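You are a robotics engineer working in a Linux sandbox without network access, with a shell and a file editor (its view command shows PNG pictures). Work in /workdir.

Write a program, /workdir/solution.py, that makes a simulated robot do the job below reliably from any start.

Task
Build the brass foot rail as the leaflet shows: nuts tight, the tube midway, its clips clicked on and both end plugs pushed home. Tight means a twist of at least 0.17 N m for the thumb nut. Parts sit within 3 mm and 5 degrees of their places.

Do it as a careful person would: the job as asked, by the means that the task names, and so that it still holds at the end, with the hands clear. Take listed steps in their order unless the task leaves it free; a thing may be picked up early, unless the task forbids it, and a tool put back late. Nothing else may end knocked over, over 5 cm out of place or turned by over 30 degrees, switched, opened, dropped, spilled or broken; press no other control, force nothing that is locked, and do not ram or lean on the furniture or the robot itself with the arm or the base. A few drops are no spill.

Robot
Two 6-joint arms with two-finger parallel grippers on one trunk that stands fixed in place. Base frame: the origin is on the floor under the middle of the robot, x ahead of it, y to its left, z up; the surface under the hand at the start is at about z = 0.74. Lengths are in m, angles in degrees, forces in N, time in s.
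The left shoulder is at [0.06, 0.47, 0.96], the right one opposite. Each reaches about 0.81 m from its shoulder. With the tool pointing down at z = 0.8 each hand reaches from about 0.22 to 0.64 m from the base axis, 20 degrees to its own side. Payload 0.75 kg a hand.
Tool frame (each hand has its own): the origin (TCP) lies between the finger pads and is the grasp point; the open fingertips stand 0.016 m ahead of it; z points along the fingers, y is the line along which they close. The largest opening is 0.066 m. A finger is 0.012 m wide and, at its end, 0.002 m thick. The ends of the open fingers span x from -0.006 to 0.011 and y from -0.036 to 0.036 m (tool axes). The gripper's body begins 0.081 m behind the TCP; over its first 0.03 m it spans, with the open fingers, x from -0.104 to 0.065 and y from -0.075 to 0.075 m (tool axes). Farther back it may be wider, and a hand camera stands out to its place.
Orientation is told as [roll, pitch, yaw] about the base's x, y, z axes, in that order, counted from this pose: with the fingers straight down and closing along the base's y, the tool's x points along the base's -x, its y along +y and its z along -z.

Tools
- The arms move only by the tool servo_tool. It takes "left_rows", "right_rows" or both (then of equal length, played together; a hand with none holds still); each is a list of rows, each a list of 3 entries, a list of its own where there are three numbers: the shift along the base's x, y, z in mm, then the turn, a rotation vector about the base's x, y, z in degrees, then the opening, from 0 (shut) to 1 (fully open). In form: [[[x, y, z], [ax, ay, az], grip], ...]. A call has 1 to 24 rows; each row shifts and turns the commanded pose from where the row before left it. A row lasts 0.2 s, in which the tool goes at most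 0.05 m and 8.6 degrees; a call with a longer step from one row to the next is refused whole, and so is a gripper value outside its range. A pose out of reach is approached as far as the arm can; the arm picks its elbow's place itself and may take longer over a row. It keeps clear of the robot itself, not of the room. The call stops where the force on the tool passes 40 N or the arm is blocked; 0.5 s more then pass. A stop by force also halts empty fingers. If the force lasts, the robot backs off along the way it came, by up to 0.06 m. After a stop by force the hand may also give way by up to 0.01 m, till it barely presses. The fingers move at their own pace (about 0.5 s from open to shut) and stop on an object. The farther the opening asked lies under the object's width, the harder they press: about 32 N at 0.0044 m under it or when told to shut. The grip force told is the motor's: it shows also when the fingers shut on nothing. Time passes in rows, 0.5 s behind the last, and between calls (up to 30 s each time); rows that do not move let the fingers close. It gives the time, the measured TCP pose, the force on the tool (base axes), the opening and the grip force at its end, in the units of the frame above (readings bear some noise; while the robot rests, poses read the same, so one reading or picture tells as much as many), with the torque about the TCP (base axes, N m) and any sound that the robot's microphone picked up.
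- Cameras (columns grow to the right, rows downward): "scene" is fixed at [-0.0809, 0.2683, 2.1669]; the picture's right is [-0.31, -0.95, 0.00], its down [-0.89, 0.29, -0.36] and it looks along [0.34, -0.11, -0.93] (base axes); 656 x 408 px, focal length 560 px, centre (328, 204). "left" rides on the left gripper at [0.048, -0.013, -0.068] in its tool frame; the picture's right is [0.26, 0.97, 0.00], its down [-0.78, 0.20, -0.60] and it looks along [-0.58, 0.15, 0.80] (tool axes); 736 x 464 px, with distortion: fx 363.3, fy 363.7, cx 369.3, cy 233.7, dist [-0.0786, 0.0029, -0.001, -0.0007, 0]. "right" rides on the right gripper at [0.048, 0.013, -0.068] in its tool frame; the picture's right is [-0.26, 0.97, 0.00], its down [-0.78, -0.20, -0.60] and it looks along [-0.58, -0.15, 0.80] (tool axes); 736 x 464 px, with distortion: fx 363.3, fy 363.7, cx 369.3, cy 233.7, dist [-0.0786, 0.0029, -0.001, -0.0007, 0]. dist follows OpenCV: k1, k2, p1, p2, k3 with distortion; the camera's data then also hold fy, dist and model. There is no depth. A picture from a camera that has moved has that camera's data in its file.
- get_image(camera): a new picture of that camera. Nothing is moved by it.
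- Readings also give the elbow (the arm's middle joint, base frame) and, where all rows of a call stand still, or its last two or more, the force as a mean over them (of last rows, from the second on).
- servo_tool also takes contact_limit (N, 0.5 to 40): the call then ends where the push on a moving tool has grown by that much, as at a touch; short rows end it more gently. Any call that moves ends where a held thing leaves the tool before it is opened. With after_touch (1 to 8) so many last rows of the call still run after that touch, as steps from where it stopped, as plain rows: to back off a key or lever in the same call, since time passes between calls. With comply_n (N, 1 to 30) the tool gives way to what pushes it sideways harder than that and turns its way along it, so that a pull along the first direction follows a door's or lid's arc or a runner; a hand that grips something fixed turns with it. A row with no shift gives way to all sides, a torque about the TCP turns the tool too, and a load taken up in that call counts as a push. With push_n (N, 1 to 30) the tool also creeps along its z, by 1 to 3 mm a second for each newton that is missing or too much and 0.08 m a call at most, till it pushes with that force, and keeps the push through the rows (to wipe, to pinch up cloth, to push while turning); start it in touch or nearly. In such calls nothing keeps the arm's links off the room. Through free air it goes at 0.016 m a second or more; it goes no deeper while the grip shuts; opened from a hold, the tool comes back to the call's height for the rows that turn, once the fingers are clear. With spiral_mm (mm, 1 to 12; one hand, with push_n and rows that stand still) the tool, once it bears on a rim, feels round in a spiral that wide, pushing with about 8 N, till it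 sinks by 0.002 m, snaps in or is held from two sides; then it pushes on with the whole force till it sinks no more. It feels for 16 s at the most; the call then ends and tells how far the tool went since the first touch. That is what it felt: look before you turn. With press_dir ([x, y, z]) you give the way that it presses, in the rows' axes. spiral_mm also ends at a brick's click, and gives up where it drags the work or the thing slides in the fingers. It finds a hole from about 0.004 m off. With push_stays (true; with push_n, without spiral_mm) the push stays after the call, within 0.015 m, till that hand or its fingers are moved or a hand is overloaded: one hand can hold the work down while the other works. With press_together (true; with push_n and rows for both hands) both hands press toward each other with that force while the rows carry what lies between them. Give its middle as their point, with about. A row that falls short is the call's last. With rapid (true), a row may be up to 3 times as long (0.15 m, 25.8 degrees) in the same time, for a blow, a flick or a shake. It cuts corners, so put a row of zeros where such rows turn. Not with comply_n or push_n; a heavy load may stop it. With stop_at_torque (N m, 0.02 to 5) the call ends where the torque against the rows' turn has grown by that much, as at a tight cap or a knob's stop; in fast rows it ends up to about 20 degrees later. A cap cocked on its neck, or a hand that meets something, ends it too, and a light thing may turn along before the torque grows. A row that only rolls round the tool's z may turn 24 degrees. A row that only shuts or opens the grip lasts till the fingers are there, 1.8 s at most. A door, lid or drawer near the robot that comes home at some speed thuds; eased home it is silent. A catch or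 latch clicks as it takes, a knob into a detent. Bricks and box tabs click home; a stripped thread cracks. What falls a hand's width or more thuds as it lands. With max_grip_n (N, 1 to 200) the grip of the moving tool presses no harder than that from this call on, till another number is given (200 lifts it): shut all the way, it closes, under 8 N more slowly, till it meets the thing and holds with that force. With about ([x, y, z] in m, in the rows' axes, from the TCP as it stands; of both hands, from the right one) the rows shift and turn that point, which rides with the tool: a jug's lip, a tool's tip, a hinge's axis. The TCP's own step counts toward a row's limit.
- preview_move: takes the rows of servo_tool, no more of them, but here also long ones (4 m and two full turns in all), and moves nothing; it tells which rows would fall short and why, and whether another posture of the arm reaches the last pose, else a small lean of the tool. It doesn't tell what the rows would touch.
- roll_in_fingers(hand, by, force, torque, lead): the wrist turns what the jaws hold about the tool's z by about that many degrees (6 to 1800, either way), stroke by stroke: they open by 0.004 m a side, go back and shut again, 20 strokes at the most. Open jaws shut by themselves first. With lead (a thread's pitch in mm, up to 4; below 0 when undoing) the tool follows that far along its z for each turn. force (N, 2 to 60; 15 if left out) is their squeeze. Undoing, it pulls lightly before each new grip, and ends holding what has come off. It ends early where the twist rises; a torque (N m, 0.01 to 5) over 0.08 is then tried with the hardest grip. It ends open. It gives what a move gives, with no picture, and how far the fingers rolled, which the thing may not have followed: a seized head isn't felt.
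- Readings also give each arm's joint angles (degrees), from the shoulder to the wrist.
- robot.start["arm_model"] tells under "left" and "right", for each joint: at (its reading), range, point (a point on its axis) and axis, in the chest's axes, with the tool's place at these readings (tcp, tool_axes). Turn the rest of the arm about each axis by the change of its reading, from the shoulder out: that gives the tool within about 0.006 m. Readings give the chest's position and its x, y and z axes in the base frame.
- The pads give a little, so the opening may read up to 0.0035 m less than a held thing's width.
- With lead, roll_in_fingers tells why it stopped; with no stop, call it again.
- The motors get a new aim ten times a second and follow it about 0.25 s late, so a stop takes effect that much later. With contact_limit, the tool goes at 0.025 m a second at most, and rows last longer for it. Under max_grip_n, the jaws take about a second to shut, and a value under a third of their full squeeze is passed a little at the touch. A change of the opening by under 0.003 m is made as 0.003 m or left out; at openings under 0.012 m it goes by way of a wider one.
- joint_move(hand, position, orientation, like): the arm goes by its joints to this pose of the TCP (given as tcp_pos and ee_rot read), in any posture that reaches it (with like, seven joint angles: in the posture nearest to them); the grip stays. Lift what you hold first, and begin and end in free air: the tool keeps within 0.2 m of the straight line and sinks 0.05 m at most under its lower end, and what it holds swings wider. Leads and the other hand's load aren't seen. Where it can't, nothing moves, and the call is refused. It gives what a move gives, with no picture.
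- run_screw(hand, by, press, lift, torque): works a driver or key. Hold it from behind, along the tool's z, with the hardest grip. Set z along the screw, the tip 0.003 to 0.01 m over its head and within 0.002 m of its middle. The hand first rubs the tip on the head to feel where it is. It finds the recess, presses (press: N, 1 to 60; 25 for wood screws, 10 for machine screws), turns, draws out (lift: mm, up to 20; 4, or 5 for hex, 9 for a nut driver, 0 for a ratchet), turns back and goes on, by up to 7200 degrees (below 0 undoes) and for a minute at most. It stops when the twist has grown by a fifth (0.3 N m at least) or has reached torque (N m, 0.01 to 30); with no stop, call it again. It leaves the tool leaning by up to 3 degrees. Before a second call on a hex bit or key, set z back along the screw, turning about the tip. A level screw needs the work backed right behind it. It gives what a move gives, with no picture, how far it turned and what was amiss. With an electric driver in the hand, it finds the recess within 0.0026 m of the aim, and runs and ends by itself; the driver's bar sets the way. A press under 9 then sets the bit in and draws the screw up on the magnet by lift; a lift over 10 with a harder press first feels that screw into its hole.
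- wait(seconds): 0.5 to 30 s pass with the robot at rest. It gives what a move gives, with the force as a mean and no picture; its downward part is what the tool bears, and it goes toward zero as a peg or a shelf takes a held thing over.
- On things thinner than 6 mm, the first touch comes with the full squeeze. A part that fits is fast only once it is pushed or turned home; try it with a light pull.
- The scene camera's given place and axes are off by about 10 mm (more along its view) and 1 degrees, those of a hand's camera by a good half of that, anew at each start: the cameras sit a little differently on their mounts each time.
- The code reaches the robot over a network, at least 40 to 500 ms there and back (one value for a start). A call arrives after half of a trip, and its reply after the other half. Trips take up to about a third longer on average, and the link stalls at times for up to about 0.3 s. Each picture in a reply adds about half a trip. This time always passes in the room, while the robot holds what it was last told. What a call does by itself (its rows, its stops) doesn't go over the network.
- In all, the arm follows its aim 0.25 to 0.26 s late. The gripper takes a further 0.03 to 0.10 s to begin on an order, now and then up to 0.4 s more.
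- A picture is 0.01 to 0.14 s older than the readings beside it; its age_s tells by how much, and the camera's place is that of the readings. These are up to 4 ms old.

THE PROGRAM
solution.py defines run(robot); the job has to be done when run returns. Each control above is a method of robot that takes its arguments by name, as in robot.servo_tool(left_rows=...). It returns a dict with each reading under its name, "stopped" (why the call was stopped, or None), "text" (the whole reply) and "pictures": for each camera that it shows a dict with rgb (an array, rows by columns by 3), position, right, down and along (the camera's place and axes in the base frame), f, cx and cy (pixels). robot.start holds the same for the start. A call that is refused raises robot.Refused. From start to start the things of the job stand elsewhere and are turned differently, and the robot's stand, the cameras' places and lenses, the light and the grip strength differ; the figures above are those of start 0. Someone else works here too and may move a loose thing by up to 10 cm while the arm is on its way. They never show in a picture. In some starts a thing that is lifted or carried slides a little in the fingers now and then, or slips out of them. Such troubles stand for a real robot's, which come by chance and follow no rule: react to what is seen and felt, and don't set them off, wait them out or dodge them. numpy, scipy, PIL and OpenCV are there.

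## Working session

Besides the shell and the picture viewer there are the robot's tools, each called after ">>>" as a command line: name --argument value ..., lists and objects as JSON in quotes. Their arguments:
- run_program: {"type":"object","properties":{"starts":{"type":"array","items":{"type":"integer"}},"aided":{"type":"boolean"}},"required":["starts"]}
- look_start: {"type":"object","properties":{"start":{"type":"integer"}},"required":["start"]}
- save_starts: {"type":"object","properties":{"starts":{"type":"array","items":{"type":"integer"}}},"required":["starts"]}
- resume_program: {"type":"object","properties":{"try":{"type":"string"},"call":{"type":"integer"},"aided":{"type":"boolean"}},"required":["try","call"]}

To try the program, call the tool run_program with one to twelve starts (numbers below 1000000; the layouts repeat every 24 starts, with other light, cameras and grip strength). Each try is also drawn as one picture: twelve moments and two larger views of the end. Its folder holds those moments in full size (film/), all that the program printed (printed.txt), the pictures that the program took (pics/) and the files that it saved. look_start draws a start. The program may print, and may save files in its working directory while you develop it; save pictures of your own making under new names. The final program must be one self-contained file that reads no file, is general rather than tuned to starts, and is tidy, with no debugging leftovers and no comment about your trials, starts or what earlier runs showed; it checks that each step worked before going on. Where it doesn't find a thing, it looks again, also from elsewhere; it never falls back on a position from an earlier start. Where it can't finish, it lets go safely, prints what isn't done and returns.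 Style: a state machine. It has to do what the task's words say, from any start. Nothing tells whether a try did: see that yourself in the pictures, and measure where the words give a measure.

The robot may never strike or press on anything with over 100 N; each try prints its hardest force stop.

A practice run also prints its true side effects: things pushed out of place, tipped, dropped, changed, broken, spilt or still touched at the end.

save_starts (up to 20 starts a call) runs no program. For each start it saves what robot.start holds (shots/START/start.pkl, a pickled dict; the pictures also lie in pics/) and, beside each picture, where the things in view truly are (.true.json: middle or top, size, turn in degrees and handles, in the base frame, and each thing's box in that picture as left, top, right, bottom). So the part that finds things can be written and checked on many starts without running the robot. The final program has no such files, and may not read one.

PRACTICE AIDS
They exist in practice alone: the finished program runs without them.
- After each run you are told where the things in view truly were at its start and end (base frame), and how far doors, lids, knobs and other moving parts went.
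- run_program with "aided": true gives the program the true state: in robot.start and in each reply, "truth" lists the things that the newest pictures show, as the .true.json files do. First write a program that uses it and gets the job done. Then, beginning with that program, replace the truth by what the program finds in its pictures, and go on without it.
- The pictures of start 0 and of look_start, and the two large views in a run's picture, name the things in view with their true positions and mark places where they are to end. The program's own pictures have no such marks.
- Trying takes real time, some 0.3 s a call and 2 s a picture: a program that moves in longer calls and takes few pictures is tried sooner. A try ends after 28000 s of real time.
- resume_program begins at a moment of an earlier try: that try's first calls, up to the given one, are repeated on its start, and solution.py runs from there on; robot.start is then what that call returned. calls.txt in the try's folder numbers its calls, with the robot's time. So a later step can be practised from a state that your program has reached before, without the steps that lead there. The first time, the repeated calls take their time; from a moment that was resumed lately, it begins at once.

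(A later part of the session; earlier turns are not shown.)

```bash
cd /workdir; cat src/50_rig.py src/52_survey.py
```

```text
# ---------------------------------------------------------------- moving and looking

PAD = np.array([3.2, 0, 9]) * MM


class Trouble(Exception):
    """A step did not go as it should."""


class Part(Frame):
    """A thing on the table. Its merit grows and wanes with how well the pictures bear it out."""

    def __init__(self, model, kind):
        super().__init__(model, 6, SHAPES[kind])
        self.kind, self.merit, self.sure = kind, 0.2, True

    @property
    def stands_on_table(self):
        return self.T[2, 2] > 0.99 and self.p[2] < TABLE_Z + 3 * MM

    @property
    def is_loose(self):
        return self.parent is None and self.kind in KIT

    def lay(self, T, shift, yaw):
        """Takes the part to lie at about this pose; the spreads are in mm and degrees."""
        rise, tilt = (3, 5) if T[2, 2] < 0.9999 else (0.1, 0.05) if T[2, 3] < TABLE_Z + MM else (2, 0.5)
        self.put(T, [0, 0, rise, tilt, tilt, 0])
        self.stir(shift, yaw)

    def stir(self, shift, yaw):
        """Allows for the part's having been pushed over the table."""
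        self.loosen([shift, shift, 0, 0, 0, 0 if self.kind in ROUND and self.T[2, 2] > 0.9 else yaw])


class Rig:
    """The robot together with the estimate of its hands and of everything on the table."""

    def __init__(self, robot):
        self.robot, self.model = robot, Model()
        self.arms = [Arm(self.model, name, robot.start) for name in HANDS]
        self.left, self.right = self.arms
        self.scene_camera = Frame(self.model)
        self.scene_camera.put(camera_pose(robot.start["pictures"]["scene"]), [8, 8, 10, 0.7, 0.7, 0.7])
        self.board, self.parts, self.obstacles = None, [], [Part(self.model, "trunk")]
        self.obstacles[0].put(pose(EZ * robot.start["chest position"][2]), [0] * 6)
        self.reply, self.clicks, self.last_seen = robot.start, 0, None
        self.dropped, self.failed, self.phantoms = set(), [], []

    def other(self, arm):
        return self.right if arm is self.left else self.left

    def loose(self, kind=None):
        return [part for part in self.parts if part.is_loose and kind in (None, part.kind)]

    def room(self, *without):
        held = [arm.held for arm in self.arms]
        return Room([b for b in self.parts + self.obstacles if b not in without and b not in held])

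    def fitted_near(self, point, distance=0.11):
        return [self.board] + [part for part in self.parts if isinstance(part.parent, Part)
                               and part.shape.distance(carry(inv(part.T), [point]))[0] < distance]

    def forget(self, part):
        self.parts.remove(part)
        self.model.spare.append(part.index)

    def lose(self, part):
        """Takes note that a part has come down somewhere near, perhaps tipped over."""
        for arm in self.arms:
            if arm.held is part:
                arm.held, arm.weight = None, 0.0
        self.last_seen = part.p
        self.dropped.add(part.kind)
        self.forget(part)

    def take(self, reply):
        for arm in self.arms:
            arm.take(reply)
        self.reply = reply
        heard = str(reply.get("heard"))
        self.clicks = max(self.clicks + heard.count("snap") + heard.count("click") - heard.count("pop"), 0)
        if reply.get("heard"): log('HEARD', reply["heard"])
        return reply

    def check_loads(self):
        for arm in self.arms:
            part = arm.held
            if part is not None and arm.width < arm.hold.width - 0.008:
                arm.held, arm.weight = None, 0.0
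                if self.other(arm).held is not part:
                    self.lose(part)
                raise Trouble(f"the {part.kind} slipped out of the fingers")

    def play(self, courses, speed=1.0, may_stop=False, **options):
        """Sends each arm through its (joint command, grip) stations; gives the reason of a stop where one may come."""
        rows = {arm: [] for arm in courses}
        for stations in zip(*courses.values()):
            goals = dict(zip(courses, stations))
            count = 1
            while True:
                steps = {}
                for arm, (q, _) in goals.items():
                    poses = [arm.linkage.forward(p) for p in np.linspace(arm.command, q, count + 1)]
                    steps[arm] = np.array([gap(a, b) for a, b in zip(poses, poses[1:])])
                all_steps = np.vstack(list(steps.values()))
                excess = max(np.linalg.norm(all_steps[:, :3], axis=1).max() / (0.045 * speed),
                             np.linalg.norm(all_steps[:, 3:], axis=1).max() / (8.4 * DEG * min(2 * speed, 2 if options.get("rapid") else 1)))
                if excess <= 1:
                    break
                count = max(count + 1, int(count * excess))
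            for arm, (q, grip) in goals.items():
                rows[arm] += [[(s[:3] / MM).tolist(), (s[3:] / DEG).tolist(), min(float(grip) / arm.OPENING, 1.0)] for s in steps[arm]]
                arm.command, arm.grip = q, grip
        for first in range(0, len(next(iter(rows.values()))), 24):
            part = {arm.name + "_rows": rows[arm][first:first + 24] for arm in rows}
            stopped = self.take(self.robot.servo_tool(**part, **options))["stopped"]
            if stopped:
                log('  STOP', stopped)
                for arm in courses:
                    arm.command, arm.adrift = arm.command_for(arm.q), True
            self.check_loads()
            if stopped and not may_stop:
                raise Trouble(f"the arm was stopped ({stopped})")
            if stopped:
                return stopped
        return None

    def anchor(self, arm):
        """Sets the arm's command anew, in free air, so that it is known exactly."""
        arm.lag.reset_offsets()
        command = arm.command_for(arm.q)
        T = arm.linkage.forward(command)
        angles = Rotation.from_matrix(T[:3, :3] @ TOOL_DOWN).as_euler("xyz", degrees=True)
        try:
            self.take(self.robot.joint_move(hand=arm.name, position=T[:3, 3].tolist(), orientation=angles.tolist(),
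                                            like=self.reply[arm.name + "_joint angles"]))
            arm.command, arm.adrift = command, False
        except self.robot.Refused:
            pass

    def lines(self, ways, grip=None, pushes=None, rest=0, pace=8 * DEG):
        """For each arm, the stations that take up its joints' friction, then lead its tool straight through true poses."""
        legs = {arm: [(A, gap(A, B)) for A, B in zip([arm.T] + way, way)] for arm, way in ways.items()}
        counts = [1 + int(max(max(norm(step[:3]) / 0.03, norm(step[3:]) / pace) for _, step in together))
                  for together in zip(*legs.values())]
        courses = {}
        for arm in ways:
            push = pushes.get(arm) if pushes else None
            qs = [arm.q] + [arm.joints_for(moved(A, step * (i + 1) / count))
                            for (A, step), count in zip(legs[arm], counts) for i in range(count)]
            commands = [arm.command_for(q, arm.way_to(q, before), push) for before, q in zip(qs, qs[1:])]
            commands.insert(0, arm.command_for(arm.q, arm.way_to(qs[1]), push))
            courses[arm] = [(q, arm.grip if grip is None else grip) for q in commands + commands[-1:] * rest]
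        return courses

    def glide_all(self, goals, grip=None, pushes=None, rest=1, speed=0.5, **options):
        """Takes the tools straight to true poses: through free air, or pushing on what they meet."""
        before = {arm: arm.q for arm in goals}
        stopped = self.play(self.lines({arm: [T] for arm, T in goals.items()}, grip, pushes, rest), speed, **options)
        if rest and not pushes and not stopped:
            for arm in goals:
                arm.learn(before[arm])
        return stopped

    def glide(self, arm, T, grip=None, push=None, rest=1, speed=0.5, **options):
        return self.glide_all({arm: T}, grip, None if push is None else {arm: push}, rest, speed, **options)

    def set_grip(self, width, *arms):
        self.play({arm: [(arm.command, width)] * 2 for arm in arms})

    def settle(self, goals, slack=(0.7, 0.7, 1.5), point=PAD, tries=6, most=7 * MM):
        """Corrects the commands till a point on each tool is truly where its goal pose puts it; gives what is left."""
        def miss(arm):
            return np.abs(carry(goals[arm], point) - carry(arm.T, point))

        for attempt in range(tries + 4):
            courses, before = {}, {arm: arm.q for arm in goals}
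            for arm, T in goals.items():
                there = (miss(arm) < np.array(slack) * MM).all() and norm(gap(arm.T, T)[3:]) < 0.7 * DEG
                if there or attempt >= tries and norm(miss(arm)) < 3.5 * MM:
                    continue
                q = arm.joints_for(T)
                needed = np.abs(q - arm.q) > np.array([0.04, 0.08, 0.07, 0.12, 0.12, 0.2]) * DEG
                command = np.where(needed, arm.command_for(q, np.sign(q - arm.q)), arm.command)
                detour = command - np.eye(6)[1] * np.sign(command[1] - arm.command_for(q)[1]) * 0.6 * DEG
                courses[arm] = [(detour, arm.grip), (command, arm.grip), (command, arm.grip)]
            if not courses:
                break
            self.play(courses)
            for arm in courses:
                if norm(miss(arm)) < 8 * MM:
                    arm.learn(before[arm])
        left = max(norm(miss(arm)) for arm in goals)
        if left > most:
            raise Trouble("the hand does not get to where it is sent")
        return left

    def raised(self, arm, q, rise, stretch=0.585):
        """Joints of a pose that much higher, drawn in toward the shoulder where the reach needs it."""
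        T = shifted(arm.true_at(q), EZ * rise)
        inward = unit((arm.linkage.shoulder - T[:3, 3]) * [1, 1, 0])
        while rise and arm.linkage.stretch(T) > stretch:
            T = shifted(T, inward * 0.002)
        return arm.joints_for(T)

    def route(self, arm, goal, width, margin=0.012):
        """Joint waypoints that keep hand and load clear of everything on the way to a goal."""
        room = self.room()
        load = None if arm.held is None else carry(inv(arm.T) @ arm.held.T, arm.held.shape.hull)
        ends = [room.arm_gap(arm, q, width, load) for q in (arm.q, goal)]
        options = []
        for rise in (0, 0.03, 0.06, 0.1, 0.14, 0.19):
            way = [arm.q, self.raised(arm, arm.q, rise), self.raised(arm, goal, rise), goal]
            limits = [min(margin, ends[0] - MM), margin, min(margin, ends[1] - MM)]
            if rise == 0:
                limits[1] = min(limits)
            spare = min(room.arm_gap(arm, q, width, load) - limit for a, b, limit in zip(way, way[1:], limits)
                        for q in np.linspace(a, b, 2 + int(np.abs(b - a) @ [30, 30, 20, 12, 12, 6])))
            if spare >= 0:
                return way[1:]
            options.append((spare, rise, way[1:]))
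        return max(options, key=lambda option: option[:2])[2]

    def travel(self, goals, grip=None, rest=2):
        """Takes the arms through free air to true poses."""
        courses, since = {}, {}
        for arm, T in goals.items():
            if arm.adrift:
                self.anchor(arm)
            way = self.route(arm, arm.joints_for(T), arm.width if grip is None else grip)
            before = [q for q in [arm.q] + way if norm(q - way[-1]) > 1e-3] or way
            since[arm] = before[-1]
            commands = [arm.command_for(q) for q in way[:2] if norm(q - way[-1]) > 1e-3 and norm(q - arm.q) > 1e-3]
            last = arm.command_for(way[-1], 0.8 * arm.way_to(way[-1], before[-1]))
            courses[arm] = [(q, arm.grip if grip is None else grip) for q in commands + [last] * (1 + rest)]
        longest = max(map(len, courses.values()))
        courses = {arm: course + course[-1:] * (longest - len(course)) for arm, course in courses.items()}
        self.play(courses, 0.7 if any(arm.held for arm in goals) else 1.0)
        for arm in goals if rest else ():
            arm.learn(np.where(np.abs(arm.q - since[arm]) > 2 * DEG, since[arm], arm.q))

    def picture(self, arm=None):
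        """A new picture of a hand's camera, or of the scene camera."""
        name = "scene" if arm is None else arm.name
        data = self.robot.get_image(camera=name)["pictures"][name]
        if arm is not None:
            arm.stands_at(between(arm.linkage.forward(arm.q), camera_pose(data) @ inv(arm.mount), 0.6))
        picture = Picture(data, self.scene_camera if arm is None else arm.camera)
        grid, T = picture.grid(12), picture.camera.T
        seen = cast(self.in_sight(arm), T[:3, 3], picture.rays(grid) @ T[:3, :3].T)[1]
        picture.sort_colours(grid[seen == TABLE])
        return picture

    def in_sight(self, arm):
        return self.parts + self.obstacles + ([] if arm is None else arm.fingers)

    def measure(self, picture, bodies, least=0.2):
        """Refines the estimate by those bodies of whose edges the picture shows enough; gives the share of each."""
        model, shares = self.model, {}
        x, P = model.x.copy(), model.P.copy()
        while bodies:
            shares.update(zip(bodies, model.fit([(picture, body) for body in bodies], self.in_sight(picture.camera.parent))))
            if not any(0 < shares[body] < least for body in bodies):
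                break
            model.x, model.P = x.copy(), P.copy()
            bodies = [body for body in bodies if shares[body] >= least]
        return shares


# ---------------------------------------------------------------- surveying the table

# Turns, in degrees, by which a part may lie tipped over, and those from which it falls back upright.
UPRIGHT = (0, 0, 0)
TIPS = {"block": [(90, 0, 0)], "bracket": [(79.4, 0, 0), (0, 135, 0), (180, 0, 0)], "nut": [(90, 0, 0)],
        "clip": [(0, 90, 0), (90, 0, 0), (180, 0, 0)], "plug": [(83, 0, 0), (180, 0, 0)]}
LEANS = {"block": [(50, 0, 0)], "bracket": [(30, 0, 0), (0, 40, 0)], "nut": [(42, 0, 0)], "clip": [(40, 0, 0)], "plug": []}


def view_of(rig, arm, x, y, distance, swing=0.0, z=TABLE_Z):
    """The tool's pose from which the hand's camera looks at a point, turned aside by swing degrees."""
    target, room, options = np.array([x, y, z]), rig.room(), []
    bearing = np.arctan2(*(target - arm.linkage.shoulder)[1::-1]) + arm.side * swing * DEG
    for lean in range(20, -41, -10):
        R = turn(EZ * bearing) @ TOOL_DOWN @ turn(EY * lean * DEG)
        T = pose(target - R @ (unit(arm.mount[:3, :3] @ [0, -0.25, 1]) * distance + arm.mount[:3, 3]), R)
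        if min(room.body_gap(T), room.finger_gap(T, arm.OPENING)) > 0.015:
            options.append((strain(arm, T) + ((lean - 20) / 40) ** 2, T))
    cost, T = min(options, key=lambda option: option[0], default=(np.inf, None))
    return T if cost < np.inf else None


def calibrate_cameras(rig):
    """Measures, by the open fingers, how each camera sits on its hand."""
    waiting = list(rig.arms)
    for x, y, swing, least in ((0.42, 0.42, 0, 0.6), (0.52, 0.38, 40, 0.6), (0.42, 0.34, -30, 0.55), (0.45, 0.45, 15, 0.4)):
        rig.travel({arm: view_of(rig, arm, x, arm.side * y, 0.35, swing) for arm in waiting}, Arm.OPENING)
        for arm in list(waiting):
            arm.camera.put(arm.mount, arm.MOUNT_SPREAD, arm)
            shares = rig.measure(rig.picture(arm), arm.fingers, 0)
            log('fingers', arm.name, np.round(list(shares.values()), 2), rig.model.x[arm.camera.index] / U)
            if np.mean(list(shares.values())) > least:
                waiting.remove(arm)
        if not waiting:
            return
    raise Trouble("a hand's camera does not show its fingers")


def find_from_above(rig, kinds):
    """Finds big things in the scene camera's picture; gives those found, by kind."""
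    picture = rig.picture()
    colours = picture.material * np.float32(1 / 255)
    robot = cv2.morphologyEx(((colours[STEEL] > 0.5) & (colours[PAPER] < 0.3)).astype(np.float32), cv2.MORPH_OPEN, patch(9))
    table = cv2.dilate(Expected(picture, []).bare, patch(11)) * (1 - robot)
    reach = 0.25 * picture.focal[0] / norm(picture.camera.p - [0.5, 0, TABLE_Z])
    looks = {"board": (0.52, 0, colours[WALNUT] * (1 - colours[STEEL]), table, [0.1, 0.02, 0.02]),
             "tube": (0.42, 0.012, colours[BRASS], table, [6, 0.2, 0]),
             "leaflet": (0.75, 0, cv2.morphologyEx(colours[PAPER], cv2.MORPH_CLOSE, patch(15)), 1 - robot, [2, 1, 1])}
    found = {}
    for kind in kinds:
        x, rise, evidence, seen, spread = looks[kind]
        rest = lying(kind, rise=rise)
        pixel = picture.project(carry(inv(picture.camera.T), [carry(rest, SHAPES[kind].middle) + EX * x]))[0]
        score, T = match_shape(picture, SHAPES[kind], rest, np.arange(45, 136, 3) * DEG, pixel, reach, evidence, seen)
        if score > 0.5:
            found[kind] = Part(rig.model, kind)
            found[kind].put(T, [60, 60, *spread, 4])
            (rig.obstacles if kind == "leaflet" else rig.parts).append(found[kind])
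    if "board" in found:
        rig.board = found["board"]
    shares = rig.measure(picture, list({rig.board, *found.values()} - {None}), 0.1)
    log('from above', [(p.kind, round(v, 2)) for p, v in shares.items()])
    return found


def check_parts(rig, picture, spared=None):
    """Measures the loose parts in a hand's picture and forgets those that are gone; gives the shares of their edges found."""
    arm = picture.camera.parent
    expected = Expected(picture, rig.in_sight(arm))
    shown = [part for part in rig.loose() if expected.in_view(part.shape, part.T) > 0.3]
    shares = rig.measure(picture, [rig.board] + [body for body in rig.obstacles if body.kind == "leaflet"] + shown, 0.25)
    expected = Expected(picture, rig.in_sight(arm))
    for part in shown:
        in_view = expected.in_view(part.shape, part.T)
        part.merit = min(part.merit + in_view * (shares[part] - 0.4), 0.6)
        part.sure = part.sure or part.merit > 0.2 and part.stands_on_table
        gone = in_view > 0.7 and expected.presence(part) + shares[part] < (0.4 if part.kind == "nut" else 0.8)
        if gone:
            shares[part] = 0.0
        if (gone or part.merit < 0) and part is not spared:
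            log('  gone', part.kind, part.p, round(shares[part], 2), expected.presence(part))
            rig.forget(part)
    return shares


def strange_patches(rig, picture):
    """For each patch in a hand's picture that no known thing explains, the likely (score, kind, pose) of a part there."""
    expected, lost = Expected(picture, rig.in_sight(picture.camera.parent)), fallen(rig)
    tips = [(kind, tip) for kind in TIPS for tip in [UPRIGHT] + TIPS[kind] * (kind in lost)]

    def likely(score, kind, T):
        score, in_view = score + 0.1 * (kind in missing(rig)), expected.in_view(SHAPES[kind], T)
        return score > (0.5 if kind in lost else 0.6) and in_view > 0.4 and score + in_view > 1.2

    for options in sightings(picture, expected, tips, "nut" in lost):
        if any(likely(*option) for option in options):
            yield options if options[0][1] == "nut" else [option for option in options if likely(*option)][:3]


def observe(rig, picture, spared=None):
    """Checks the known parts in a hand's picture and adds new ones; gives the known ones' shares."""
    shares = check_parts(rig, picture, spared)
    for options in strange_patches(rig, picture):
        options = [(0.3 * score, kind, T) for score, kind, T in options
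                   if can_lie(rig, kind, T) and all(norm(carry(T, SHAPES[kind].middle) - spot) > 0.02 for spot in rig.phantoms)]
        part = adopt(rig, [picture], options, 0.4)
        if part is not None:
            wanted = sum(other.kind == part.kind and other.sure for other in rig.parts) <= KIT[part.kind]
            part.sure = part.merit > 0.2 and part.stands_on_table
            if not (part.sure or wanted):
                rig.forget(part)
    return shares


def can_lie(rig, kind, T):
    """Whether a part at pose T would be borne by something, and lie in nothing else."""
    shape, room = SHAPES[kind], Room([body for body in rig.parts if body.sure])
    core = np.concatenate([np.linspace(middle - half / 2, middle + half / 2, 5) for middle, half, _ in shape.solids])
    return room.gap_to(carry(T, core), False) > -MM and rig.room().gap_to(carry(T, shape.hull)) < 6 * MM


def adopt(rig, pictures, options, least):
    """Adds and gives the part, of some (credit, kind, pose), that the pictures' edges bear out best, if well enough."""
    model, trials = rig.model, []
    model.spare.append(model.grow(6))
    x, P = model.x, model.P

    def add(kind, T):
        model.x, model.P = x.copy(), P.copy()
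        part = Part(model, kind)
        rig.parts.append(part)
        part.lay(T, 8, 8)
        bodies = rig.in_sight(pictures[0].camera.parent)
        shares = model.fit([(picture, part) for picture in pictures], bodies)
        if len(pictures) > 1:
            counts = np.array([len(Outline(picture, part, bodies, 4).points) for picture in pictures]) + 1
            if len(options) > 1: log('    option', kind, T[:3, 3] * 1e3, T[:3, 2], np.array(shares), counts, '->', part.p * 1e3, part.T[:3, 2])
            shares = [np.average(shares + [0.2], weights=np.r_[counts, counts.max() / 2])]
        part.merit = shares[0] - 0.4
        return part

    for credit, kind, T in options:
        part = add(kind, T)
        trials += [(part.merit + credit, kind, T)] * bool(part.merit + 0.4 > least)
        rig.forget(part)
    model.x, model.P = x, P
    part = add(*max(trials, key=lambda trial: trial[0])[1:]) if trials else None
    if part: log('  new', part.kind, len(pictures), round(part.merit + .4, 2), carry(part.T, part.shape.middle) * 1e3, part.T[:3, 2], truth_near(rig, part.kind, part.p, .06))
    return part


def close_views(rig, spot):
    """Up to three (arm, tool pose) from which a camera sees a spot from near by, each from another side."""
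    options, chosen = [], []
    for arm, swing, distance in itertools.product(rig.arms, range(-150, 151, 30), (0.17, 0.23)):
        T = view_of(rig, arm, *spot[:2], distance, swing, spot[2])
        if T is not None:
            eye = (T @ arm.mount)[:3, 3]
            if cast(rig.parts + rig.obstacles, eye, unit(spot - eye)[None])[0][0] > norm(spot - eye) - 0.012:
                options.append((strain(arm, T) + 12 * distance, arm, T, spot - eye))

    def cost(option):
        return option[0] + sum(5 * np.exp(-angle_between(option[3], other[3]) / 0.35) + 0.3 * (option[1] is not other[1])
                               for other in chosen)

    while options and len(chosen) < 3:
        chosen.append(options.pop(int(np.argmin([cost(option) for option in options]))))
    return sorted((option[1:3] for option in chosen), key=lambda view: view[0].side)


def examine(rig, kind, T, seats):
    """Looks from several sides at where a part seemed to lie, and adds it if one pose explains all the pictures."""
    shape, pictures = SHAPES[kind], []
    spot = carry(T, shape.middle)
    props = [body for body in rig.parts + rig.obstacles if body.kind not in ("leaflet", "trunk")
             and (body.is_loose or body.kind not in ("tube", "clip", "plug"))]
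    poses = [T]
    for arm, view in close_views(rig, spot):
        rig.travel({arm: view, rig.other(arm): park_pose(rig.other(arm))}, Arm.OPENING)
        picture = rig.picture(arm)
        check_parts(rig, picture)
        for _, other, T in itertools.chain(*strange_patches(rig, picture)):
            if other == kind and norm(carry(T, shape.middle) - spot) < 0.035 + shape.radius:
                poses += propped(picture, props, shape, T)
        picture.camera, T = Frame(rig.model), picture.camera.T
        picture.camera.put(T, [0.7] * 3 + [0.1] * 3)
        pictures.append(picture)
    options = [(0.03, kind, T) for other, T in seats if other == kind and norm(T[:3, 3] - spot) < 0.035 + shape.radius]
    for T in poses:
        if can_lie(rig, kind, T) and all(apart(kind, T, option[2]) > 5 * MM for option in options):
            options.append((0.03 * (T[2, 2] > 0.9999), kind, T))
    log('  examine', kind, spot * 1e3, len(pictures), 'pictures', len(options), 'options', truth_near(rig, kind, spot, .07))
    if not pictures or adopt(rig, pictures, options[:60], 0.42) is None:
        rig.phantoms.append(spot)
    rig.model.spare += [picture.camera.index for picture in pictures]


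def clear_doubts(rig, seats):
    """Examines the parts that aren't sure, the likeliest first, for as long as their kind is missing."""
    doubtful = sorted((part for part in rig.loose() if not part.sure), key=lambda part: -part.merit)
    guesses = [(part.kind, part.T) for part in doubtful]
    for part in doubtful:
        rig.forget(part)
    for kind, T in guesses:
        if kind in missing(rig):
            examine(rig, kind, T, seats)


def look_from(rig, views):
    """Observes the table by each arm that can take its view, given as (x, y, distance, swing)."""
    poses = {arm: view_of(rig, arm, *view) for arm, view in views.items()}
    poses = {arm: T for arm, T in poses.items() if T is not None}
    if poses:
        rig.travel({arm: poses.get(arm, park_pose(arm)) for arm in rig.arms}, Arm.OPENING)
    for arm in poses:
        observe(rig, rig.picture(arm))


def survey(rig):
    """Looks over the board and both sides of the table, which also shows how the arms truly stand."""
    x, y = rig.board.p[:2]
    for ahead, aside, distance, swing in ((0, 0.13, 0.35, 0), (0, 0.22, 0.28, -50), (0, 0.2, 0.28, 75), (-0.2, 0.14, 0.35, -20)):
        look_from(rig, {arm: (x + ahead, y + arm.side * aside, distance, swing) for arm in rig.arms})
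    for x, y, swing in ((0.38, 0.43, 0), (0.58, 0.4, 40)):
        look_from(rig, {arm: (x, arm.side * y, 0.35, swing) for arm in rig.arms})


def missing(rig):
    return [kind for kind, count in KIT.items() if sum(part.kind == kind and part.sure for part in rig.parts) < count]


def fallen(rig):
    return rig.dropped.intersection(missing(rig))


def search(rig, offset, seats):
    """Looks round where a part was last seen, then all over the table, for as long as small parts are missing.

    The seats are the (kind, pose) of the empty places, into which a part may have dropped.
    """
    views, near, rig.phantoms = [], rig.last_seen, []
    if near is not None:
        arms = sorted(rig.arms, key=lambda arm: norm(near - arm.linkage.shoulder))
        views += [{arms[i]: (*near[:2], distance, swing + offset)}
                  for i, distance, swing in ((0, 0.3, 0), (0, 0.3, 60), (0, 0.3, -60), (1, 0.35, 0), (0, 0.2, 20))]
    for swing in (offset - 35, offset + 50):
        views += [{arm: (x, arm.side * y, 0.29, swing) for arm in rig.arms}
                  for x, y in ((0.66, 0.32), (0.6, 0.52), (0.36, 0.52), (0.3, 0.28), (0.5, 0.3))]
        views += [{arm: (rig.board.p[0] + ahead, rig.board.p[1] + arm.side * 0.06, 0.27, swing)}
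                  for arm in rig.arms for ahead in (-0.25, -0.1, 0.1)]
    clear_doubts(rig, seats)
    for view in views:
        if set(missing(rig)) <= {"tube"}:
            return
        log('search', missing(rig))
        look_from(rig, view)
        clear_doubts(rig, seats)
    rig.dropped.update(missing(rig))


def park_pose(arm):
    return pose((0.26, arm.side * 0.44, 1.04), turn(EZ * arm.side * 20 * DEG) @ TOOL_DOWN)


def park(rig, *arms):
    """Takes arms to their own sides of the table."""
    goals = {arm: park_pose(arm) for arm in arms if norm(arm.p - park_pose(arm)[:3, 3]) > 0.03}
    if goals:
        rig.travel(goals, rest=0)
```

```bash
cd /workdir; cat src/55_plan.py src/47_room.py
```

```text
# ---------------------------------------------------------------- choosing grasps

class Hold:
    """A way to hold a part: the pads' place on it, the line of closing, and the tool's lean about that line."""

    def __init__(self, point, closing, width, lean, cost=0.0, beyond=0.0):
        ahead = -EY if closing[2] else -EZ
        R = np.c_[np.cross(closing, ahead), closing, ahead] @ turn(EY * lean * DEG)
        self.tool = pose(np.array(point) * MM - R @ (PAD + EZ * beyond * MM), R)
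        self.lean, self.width = lean, width * MM
        self.opening = min(self.width + 0.016, Arm.OPENING)
        self.cost = cost + min((lean / 45) ** 2, 2)


def holds_for(kind, upright=True):
    leans = [0] + [s * a for a in (12, 24, 33, 40, 46, 51, *(() if upright else range(60, 181, 15))) for s in BOTH]
    spots = {"block": [((x, 0, 10), EY, 50, abs(x) / 40, 0) for x in (0, 20, -20, 40, -40)],
             "bracket": [((0, 0, 30.5), EX, 23.6, 0, 0)],
             "clip": [((0, 0, 14), EY, 56, 0, 0), ((0, 0, 9.7), EX, 23.6, 0.5, 23.7)],
             "plug": [((0, 0, 31), EY, 38, 0, 0)],
             "nut": [((0, 0, 8.5), EY, 21.6, 0, 0)]}[kind]
    if not upright:
        spots += {"block": [((x, 0, 9), EZ, 18, 2 + abs(x) / 40, 12) for x in (0, 30, -30)],
                  "bracket": [((x, 0, 2.4), EY, 40, 3, 0) for x in (35, -35)],
                  "nut": [((0, 0, 6), EZ, 12, 3, 2)]}.get(kind, [])
    return [Hold(point, closing, width, lean, cost, beyond) for point, closing, width, cost, beyond in spots for lean in leans]


def backed(T, distance):
    return shifted(T, -T[:3, 2] * distance)


def crowding(room, poses, width, least=2 * MM, least_body=0.0):
    """A cost for the hand's nearness to things at these poses; infinite if it would touch."""
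    fingers = min(room.finger_gap(T, width, table=False) for T in poses)
    body = min(room.body_gap(T) for T in poses)
    if fingers < least or body < least_body:
        return np.inf
    return 2 * max(1 - fingers / 0.008, 0) + max(1 - body / 0.012, 0)


def best_reach(arm, room, kind, T_part, hold, out=EZ * 0.04, opening=None, planning=True):
    """The cheapest tool pose, and its cost, by which an arm holds a part at this pose and draws it out."""
    options, opening = [], opening or hold.opening
    margins = (2 * MM, 0.0) if planning else (0.0, -3 * MM)
    for like in likenesses(kind):
        T = T_part @ like @ hold.tool
        cost = strain(arm, T, planning) if T[2, 2] < 0.5 else np.inf
        if cost < np.inf and carry(T, FINGER_SKIN + FINGER_SIDE * opening / 2)[:, 2].min() > TABLE_Z - 3 * MM + margins[0]:
            options.append((cost + 0.3 * sum(strain(arm, near, planning) for near in (shifted(T, out), backed(T, 0.055))), T))
    best = np.inf, None
    for cost, T in sorted(options, key=lambda option: option[0]):
        if cost >= best[0]:
            break
        cost += crowding(room, [T], opening, *margins)
        if cost < best[0]:
            cost += crowding(room, [backed(T, 0.012), backed(T, 0.025), backed(T, 0.05), shifted(T, out / 2)], opening, *margins) / 2
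            best = min(best, (cost, T), key=lambda option: option[0])
    return best


class Place:
    """Where a part belongs. It goes in against its own z, meets its seat `clear` from home, and is let go `short` of it.

    It counts as in its seat up to `most` from home.
    """

    def __init__(self, rig, kind, home, clear=0.0, short=0.0, most=2.5 * MM, host=None):
        self.rig, self.kind, self.home, self.host = rig, kind, home, host
        self.clear, self.short, self.most = clear, short, most
        self.part, self.finished, self.tries, self.turns = None, False, 0, 0.0

    @property
    def base(self):
        """What the part sits on, if that is there; else the board."""
        return self.host.part if self.host and self.host.part else self.rig.board

    def at(self, out=0.0):
        """The part's pose that far from home."""
        base = self.base.T if self.base is self.rig.board else self.base.T @ inv(self.host.home)
        return base @ self.home @ pose(EZ * out)

    @property
    def axis(self):
        return self.at()[:3, 2]

    def reach(self, arm, room, hold, planning=True):
        return best_reach(arm, room, self.kind, self.at(self.short), hold, self.axis * (self.clear - self.short + 0.024),
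                          self.opening(hold), planning)

    def opening(self, hold):
        return min(hold.opening, hold.width + (0.007 if self.kind == "nut" else 0.013))

    def fill(self, part):
        self.part, self.tries, self.turns, self.finished = part, 0, 0.0, self.kind in ("block", "bracket")
        part.put(inv(self.base.T) @ self.at(self.short), [0.6, 0.6, 0.6, 0.3, 0.3, 0.3], self.base)

    def miss(self, part):
        """How far a part is from home, along the place's axes, and by what angle it is off."""
        T = inv(self.at()) @ part.T
        return T[:3, 3], angle_between(T[:3, 2], EZ) if self.kind in ROUND else norm(turn_of(T[:3, :3]))


def lay_out(rig):
    """The places of all parts, in the leaflet's order."""
    blocks = [Place(rig, "block", pose((s * PAIR_X, 0, BLOCK_Z)), STUD_TOP - BLOCK_Z) for s in BOTH]
    brackets = [Place(rig, "bracket", pose((s * PAIR_X, 0, BRACKET_Z)), STUD_TOP - BRACKET_Z) for s in BOTH]
    nuts = [Place(rig, "nut", pose((x, 0, PLATE_Z)), STUD_TOP - PLATE_Z, THREAD_Z - PLATE_Z + MM, 12 * MM) for x in STUD_X]
    tube = Place(rig, "tube", pose((0, 0, AXIS_Z - TUBE_RADIUS)))
    clips = [Place(rig, "clip", pose((s * PAIR_X, 0, AXIS_Z - CLIP_AXIS)), CLIP_AXIS, 4 * MM, 8 * MM, bracket)
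             for s, bracket in zip(BOTH, brackets)]
    plugs = [Place(rig, "plug", pose((s * (TUBE_HALF - SPIGOT), 0, AXIS_Z), turn(EY * s * np.pi / 2)),
                   SPIGOT, 7 * MM, 23 * MM, tube) for s in BOTH]
    return blocks + brackets + nuts + [tube] + clips + plugs


class Leg:
    """One carry: the part, the arm, its hold, the tool's pose at the grasp, and where it is put down, if not fitted."""

    def __init__(self, cost, part, arm, hold, grasp=None, rest=None):
        self.cost, self.part, self.arm, self.hold, self.grasp, self.rest = cost, part, arm, hold, grasp, rest


def hold_cost(rig, arm, hold):
    """A hold grows dearer with each setback that it has met."""
    return hold.cost + 0.7 * rig.failed.count((arm, hold.lean, hold.width))


def cheapest(legs, count=1):
    return sorted((leg for leg in legs if leg.cost < np.inf), key=lambda leg: leg.cost)[:count]


def grasps_of(rig, part, room, T_part=None, arms=None):
    """All ways to pick a part up, the cheapest first."""
    T_part, legs = part.T if T_part is None else T_part, []
    for arm, hold in itertools.product(arms or rig.arms, holds_for(part.kind, T_part[2, 2] > 0.9)):
        cost, T = best_reach(arm, room, part.kind, T_part, hold)
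        legs.append(Leg(cost + hold_cost(rig, arm, hold), part, arm, hold, T))
    return cheapest(legs, len(legs))


def plan_leg(rig, place):
    """The next carry that brings some loose part toward a place, or None. One that lies in the place comes first."""
    in_the_way = [part for part in rig.loose(place.kind) if norm(part.p - place.at()[:3, 3]) < 1.5 * part.shape.radius + 0.01
                  and part.p[2] > TABLE_Z + 0.01]
    parts, room, endings = in_the_way or rig.loose(place.kind), rig.room(*in_the_way), {}
    grasps = [leg for part in parts for leg in grasps_of(rig, part, rig.room(part))]

    def ending(arm, hold):
        key = arm, hold.tool.tobytes()
        if key not in endings:
            endings[key] = place.reach(arm, room, hold)[0] + hold_cost(rig, arm, hold)
        return endings[key]

    legs = cheapest(Leg(leg.cost + ending(leg.arm, leg.hold), leg.part, leg.arm, leg.hold, leg.grasp) for leg in grasps)
    if not legs or legs[0].cost > 6:
        takers = cheapest((Leg(ending(arm, hold), None, arm, hold) for arm in rig.arms for hold in holds_for(place.kind)), 60)
        for part in parts:
            steep = [leg for leg in grasps if leg.part is part and abs(leg.hold.lean) < 55]
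            legs += plan_relay(rig, steep, takers, rig.room(part), 0.0115)
    for part in () if cheapest(legs) else parts:
        legs += plan_turning(rig, [leg for leg in grasps if leg.part is part])
    return (cheapest(legs) or [None])[0]


def plan_relay(rig, grasps, takers, later_room, margin, tip=UPRIGHT):
    """The best carry, if any, that puts a part down, tipped as given, where one of the takers can pick it up."""
    if not grasps or not takers:
        return []
    part, relays = grasps[0].part, []
    room = rig.room(part)

    def least(legs, room, rest):
        best = np.inf, None
        for leg in legs:
            if leg.cost < best[0]:
                best = min(best, (leg.cost + best_reach(leg.arm, room, part.kind, rest, leg.hold)[0], leg), key=lambda pair: pair[0])
        return best

    for rest in resting_places(rig, part, [room, later_room], margin, grasps[0].arm, takers[0].arm, tip):
        cost, leg = least(grasps, room, rest)
        if leg is not None:
            relays += cheapest([Leg(3 + cost + least(takers, later_room, rest)[0], part, leg.arm, leg.hold, leg.grasp, rest)])
        if len(relays) >= 15:
            break
    return cheapest(relays)


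def plan_turning(rig, grasps):
    """A carry, if any, that lets a fallen part drop upright on a free spot, or at least lays it there nearer to upright."""
    if not grasps:
        return []
    part, arm = grasps[0].part, grasps[0].arm
    grasps = [leg for leg in grasps if leg.arm is arm]
    for tip in LEANS[part.kind] + TIPS[part.kind]:
        takers = grasps if tip in LEANS[part.kind] or norm(tip) > 90 else [Leg(hold.cost, None, arm, hold) for hold in holds_for(part.kind)]
        R = turn(np.array(tip) * DEG)
        level = [leg for leg in grasps if min((R @ like[:3, :3] @ leg.hold.tool[:3, 2])[2] for like in likenesses(part.kind)) < -0.55]
        legs = plan_relay(rig, level, takers, rig.room(part), 0.029, tip)
        if legs:
            return legs
    return []


def surely_table(rig, point):
    """Whether a point is well within the table top that surrounds the clamped board."""
    return bool((np.abs(point - rig.board.p)[:2] < (0.265, 0.52)).all())


def footprint(part, T):
    """Points under a part at pose T, a little over what it lies on."""
    points = carry(T, part.shape.hull)
    points[:, 2] = points[:, 2].min() + 0.012
    return thin_out(points, 4 * MM)


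def resting_places(rig, part, rooms, margin, giver, taker, tip=UPRIGHT):
    """Free poses on the table or the board's middle, those first that both arms reach best."""
    spots = [np.array([x, y, TABLE_Z]) for x in rig.board.p[0] + np.arange(-0.26, 0.1, 0.0125) for y in np.arange(-0.48, 0.49, 0.03)]
    spots = [spot for spot in spots if surely_table(rig, spot)]
    spots += [] if any(tip) else [carry(rig.board.T, (0, y, BOARD_TOP)) for y in (-0.02, 0.02)]

    def awkwardness(spot):
        far = [norm((spot - arm.linkage.shoulder)[:2]) for arm in (giver, taker)]
        return sum(((d - 0.45) / 0.15) ** 2 for d in far) + 0.2 * norm(spot - part.p)

    stance = lying(part.kind, tip, -TABLE_Z)
    points, count = footprint(part, stance), 0
    for spot in sorted(spots, key=awkwardness):
        for yaw in range(0, 360 if any(tip) else 1 if part.kind in ROUND else 180, 30):
            T = flat_pose(*spot, yaw * DEG)
            if all(room.gap_to(carry(T, points), table=False) > margin for room in rooms):
                count += 1
                yield T @ stance
        if count > 250:
            return


def room_for(rig, places, part):
    """The room as it may be at a part's turn, when the places up to those of its kind are filled."""
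    earlier = list(itertools.takewhile(lambda place: place.kind != part.kind, places))
    room = rig.room(part, *[other for place in earlier for other in rig.loose(place.kind)])
    room.bodies += [(SHAPES[place.kind], inv(place.at())) for place in places if place in earlier or place.kind == part.kind]
    return room


# ---------------------------------------------------------------- drawing parts nearer

FINGERTIP = np.array([[-1, 0, 16], [9, 0, 16]]) * MM
HOLES = {"nut": [(0, 0, 0.012)], "block": [(s * 0.05, 0, 0.0181) for s in BOTH], "bracket": [(s * 0.05, 0, 0.0047) for s in BOTH]}


class Drag:
    """Drawing a part over the table by the shut fingertips' corner, set in one of its holes."""

    def __init__(self, cost, part, arm, hole, poses, end):
        self.cost, self.part, self.arm, self.hole, self.poses, self.end = cost, part, arm, hole, poses, end


def best_hook(arm, room, point, stances, easiest=30):
    """Of some (swing, lean, flip) in degrees, the cheapest to set the fingertips' corner in a hole: cost, pose, stance."""
    bearing, best = np.arctan2(*(point - arm.linkage.shoulder)[1::-1]), (np.inf, None, None)
    for stance in stances:
        swing, lean, flip = np.array(stance) * DEG
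        R = turn(EZ * (bearing + swing)) @ turn(-EY * lean) @ turn(EZ * flip) @ TOOL_DOWN
        corners = FINGERTIP @ R.T
        T = pose(point - EZ * 1.5 * MM - corners[corners[:, 2].argmin()], R)
        cost = strain(arm, T) + 0.3 * strain(arm, backed(T, 0.055)) + 0.2 * abs(lean - easiest * DEG) + 0.1 * abs(swing)
        if cost < best[0]:
            best = min(best, (cost + crowding(room, [T], 0, 0.5 * MM), T, stance), key=lambda hook: hook[0])
    return best


def trailed(T, hole, step):
    """A part's pose after its hole is drawn on by a small step; the rest of it trails behind."""
    point = carry(T, hole)
    swing = np.cross(unit((point - T[:3, 3]) * [1, 1, 0]), step) / 0.08 * (hole[0] != 0)
    return pose(point + step, turn(swing)) @ pose(-point) @ T


def plan_drag(rig, part):
    """The best way to draw an upright part to where it can be picked up, or None."""
    room, points, drags = rig.room(part), footprint(part, np.eye(4)), []
    least_gap = min(room.gap_to(carry(part.T, points), False) - 2 * MM, 4 * MM)
    changes = np.array(list(itertools.product((0, -5, 5), (0, -3, 3), (0,))))
    for arm, hole in itertools.product(rig.arms, HOLES.get(part.kind, ()) if part.stands_on_table else ()):
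        first = best_hook(arm, room, carry(part.T, hole), itertools.product(range(-60, 61, 10), range(18, 50, 3), (0, 180)))
        for heading in yaw_of(rig.board.T) + np.arange(0, 360, 15) * DEG if first[0] < np.inf else ():
            T, hooks, step = part.T, [first], turn(EZ * heading) @ EX * 0.01
            for count in range(1, 24):
                T = trailed(T, hole, step)
                if room.gap_to(carry(T, points), False) < least_gap or not surely_table(rig, T[:3, 3]):
                    break
                hooks.append(best_hook(arm, room, carry(T, hole), hooks[-1][2] + changes))
                cost = max(hook[0] for hook in hooks) + 0.1 * count
                if cost >= min([drag.cost for drag in drags] + [np.inf]):
                    break
                if count % 2 == 0:
                    drags += [Drag(cost + leg.cost, part, arm, hole, [hook[1] for hook in hooks], T)
                              for leg in grasps_of(rig, part, room, T, [arm])[:1]]
    return (cheapest(drags) or [None])[0]


def plan_clearing(rig, places):
    """A carry or a drag that brings a part out of where the rail would stand in the way of picking it up."""
    blocked = []
    for part in rig.loose():
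        if part.kind != "tube":
            later = room_for(rig, places, part)
            cost = min([leg.cost for leg in grasps_of(rig, part, later)] + [np.inf])
            if cost > 4:
                grasps = grasps_of(rig, part, rig.room(part))
                blocked.append((grasps[0].cost if grasps else np.inf, cost, part, grasps, later))
    for now, cost, part, grasps, later in sorted(blocked, key=lambda entry: entry[0]):
        drag = plan_drag(rig, part) if now > 5.5 else None
        if drag is not None and drag.cost < now + 2:
            return drag
        if now < cost - 1:
            takers = [Leg(hold.cost, None, grasps[0].arm, hold) for hold in holds_for(part.kind)]
            for leg in plan_relay(rig, [leg for leg in grasps if abs(leg.hold.lean) < 55], cheapest(takers, 15), later, 0.029):
                return leg
    return None

# ---------------------------------------------------------------- room for the hands

def box_skin(x, y, z, spacing=12):
    grid = np.stack(np.meshgrid(*[np.linspace(a, b, int((b - a) / spacing) + 2) for a, b in (x, y, z)]), -1)
    inner = np.zeros(grid.shape[:3], bool)
    inner[1:-1, 1:-1, 1:-1] = True
    return grid[~inner] * MM


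def finger_skin(side):
    """Points on a finger, as it lies when the hand is shut."""
    z, low, high, inner, outer = np.array([[15.2, -1.5, 9.5, -0.3, 1.5], [-20, -13.5, 17.5, 3.3, 16.3], [-35, -19.5, 22, 4.8, 22.3],
                                           [-50, -25, 28, 6, 25], [-62, -20, 21, 7, 27], [-81, -25, 30, 7, 27]]).T
    points = []
    for level in np.r_[15.2:-45:-3.5, -50:-81:-8]:
        a, b, c, d = (np.interp(-level, -z, edge) for edge in (low, high, inner, outer))
        points += [(x, side * y, level) for x in np.linspace(a, b, 5) for y in (c, d)]
        points += [(x, side * (c + d) / 2, level) for x in (a, b)]
    return np.array(points) * MM


FINGER_SKIN = np.r_[finger_skin(1), finger_skin(-1)]
FINGER_SIDE = np.repeat([EY, -EY], len(FINGER_SKIN) // 2, 0)
BODY_SKIN = np.r_[box_skin((-30, 30), (-73, 73), (-105, -83)), box_skin((-32, 32), (-32, 32), (-225, -105), 20),
                  box_skin((-102, -32), (-25, 25), (-150, -106)), box_skin((30, 62), (-24, 24), (-92, -68))]
BODY_MARGIN = 7 * MM


class Room:
    """The table and the bodies on it, at their present estimates."""

    def __init__(self, bodies):
        self.bodies = [(body.shape, inv(body.T)) for body in bodies]

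    def gap_to(self, points, table=True):
        """The least distance of some points from anything; distances over 3 cm are not told apart."""
        least = min(0.03, points[:, 2].min() - TABLE_Z) if table else 0.03
        middle = points.mean(0)
        size = np.sqrt(((points - middle) ** 2).sum(1).max())
        for shape, back in self.bodies:
            if norm(carry(back, middle) - shape.middle) < size + shape.radius + least:
                local = carry(back, points)
                near = ((local > shape.low - 0.03) & (local < shape.high + 0.03)).all(1)
                if near.any():
                    least = min(least, shape.distance(local[near]).min())
        return least

    def finger_gap(self, T, width, table=True):
        return self.gap_to(carry(T, FINGER_SKIN + FINGER_SIDE * width / 2), table)

    def body_gap(self, T):
        return self.gap_to(carry(T, BODY_SKIN)) - BODY_MARGIN

    def arm_gap(self, arm, q, width, load):
        """The least gap of forearm, hand, fingers (as they are and at a new width) and load at joint readings q."""
        T = arm.true_at(q)
        elbow, wrist = arm.linkage.chain(q)[2][2:4]
        least = min(self.body_gap(T), self.finger_gap(T, width), self.finger_gap(T, arm.width),
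                    self.gap_to(np.linspace(elbow, wrist, 12) - EZ * 0.03) - 0.015)
        return least if load is None else min(least, self.gap_to(carry(T, load)))


def strain(arm, T, planning=True):
    """How awkward a pose is for an arm: about 0 to 3, or infinite if it is out of reach. Plans keep some leeway."""
    linkage = arm.linkage
    if linkage.stretch(T) > 0.615:
        return np.inf
    q = arm.joints_for(T)
    spare = np.minimum(q - linkage.LOW, linkage.HIGH - q) / DEG
    if (spare < (0 if planning else -linkage.LEEWAY / DEG)).any() or q[4] < (12 if planning else 8) * DEG:
        return np.inf
    return float((np.maximum(1 - spare / [20, 10, 25, 25, 12, 25], 0) ** 2).sum()
                 + 2 * max(1 - max(spare[2], 0) / 8, 0) ** 2 + max(1 - (q[4] / DEG - 12) / 20, 0) ** 2 + 0.3 * (q[3] / 2) ** 2 + 0.1 * (q[5] / 2) ** 2)
```

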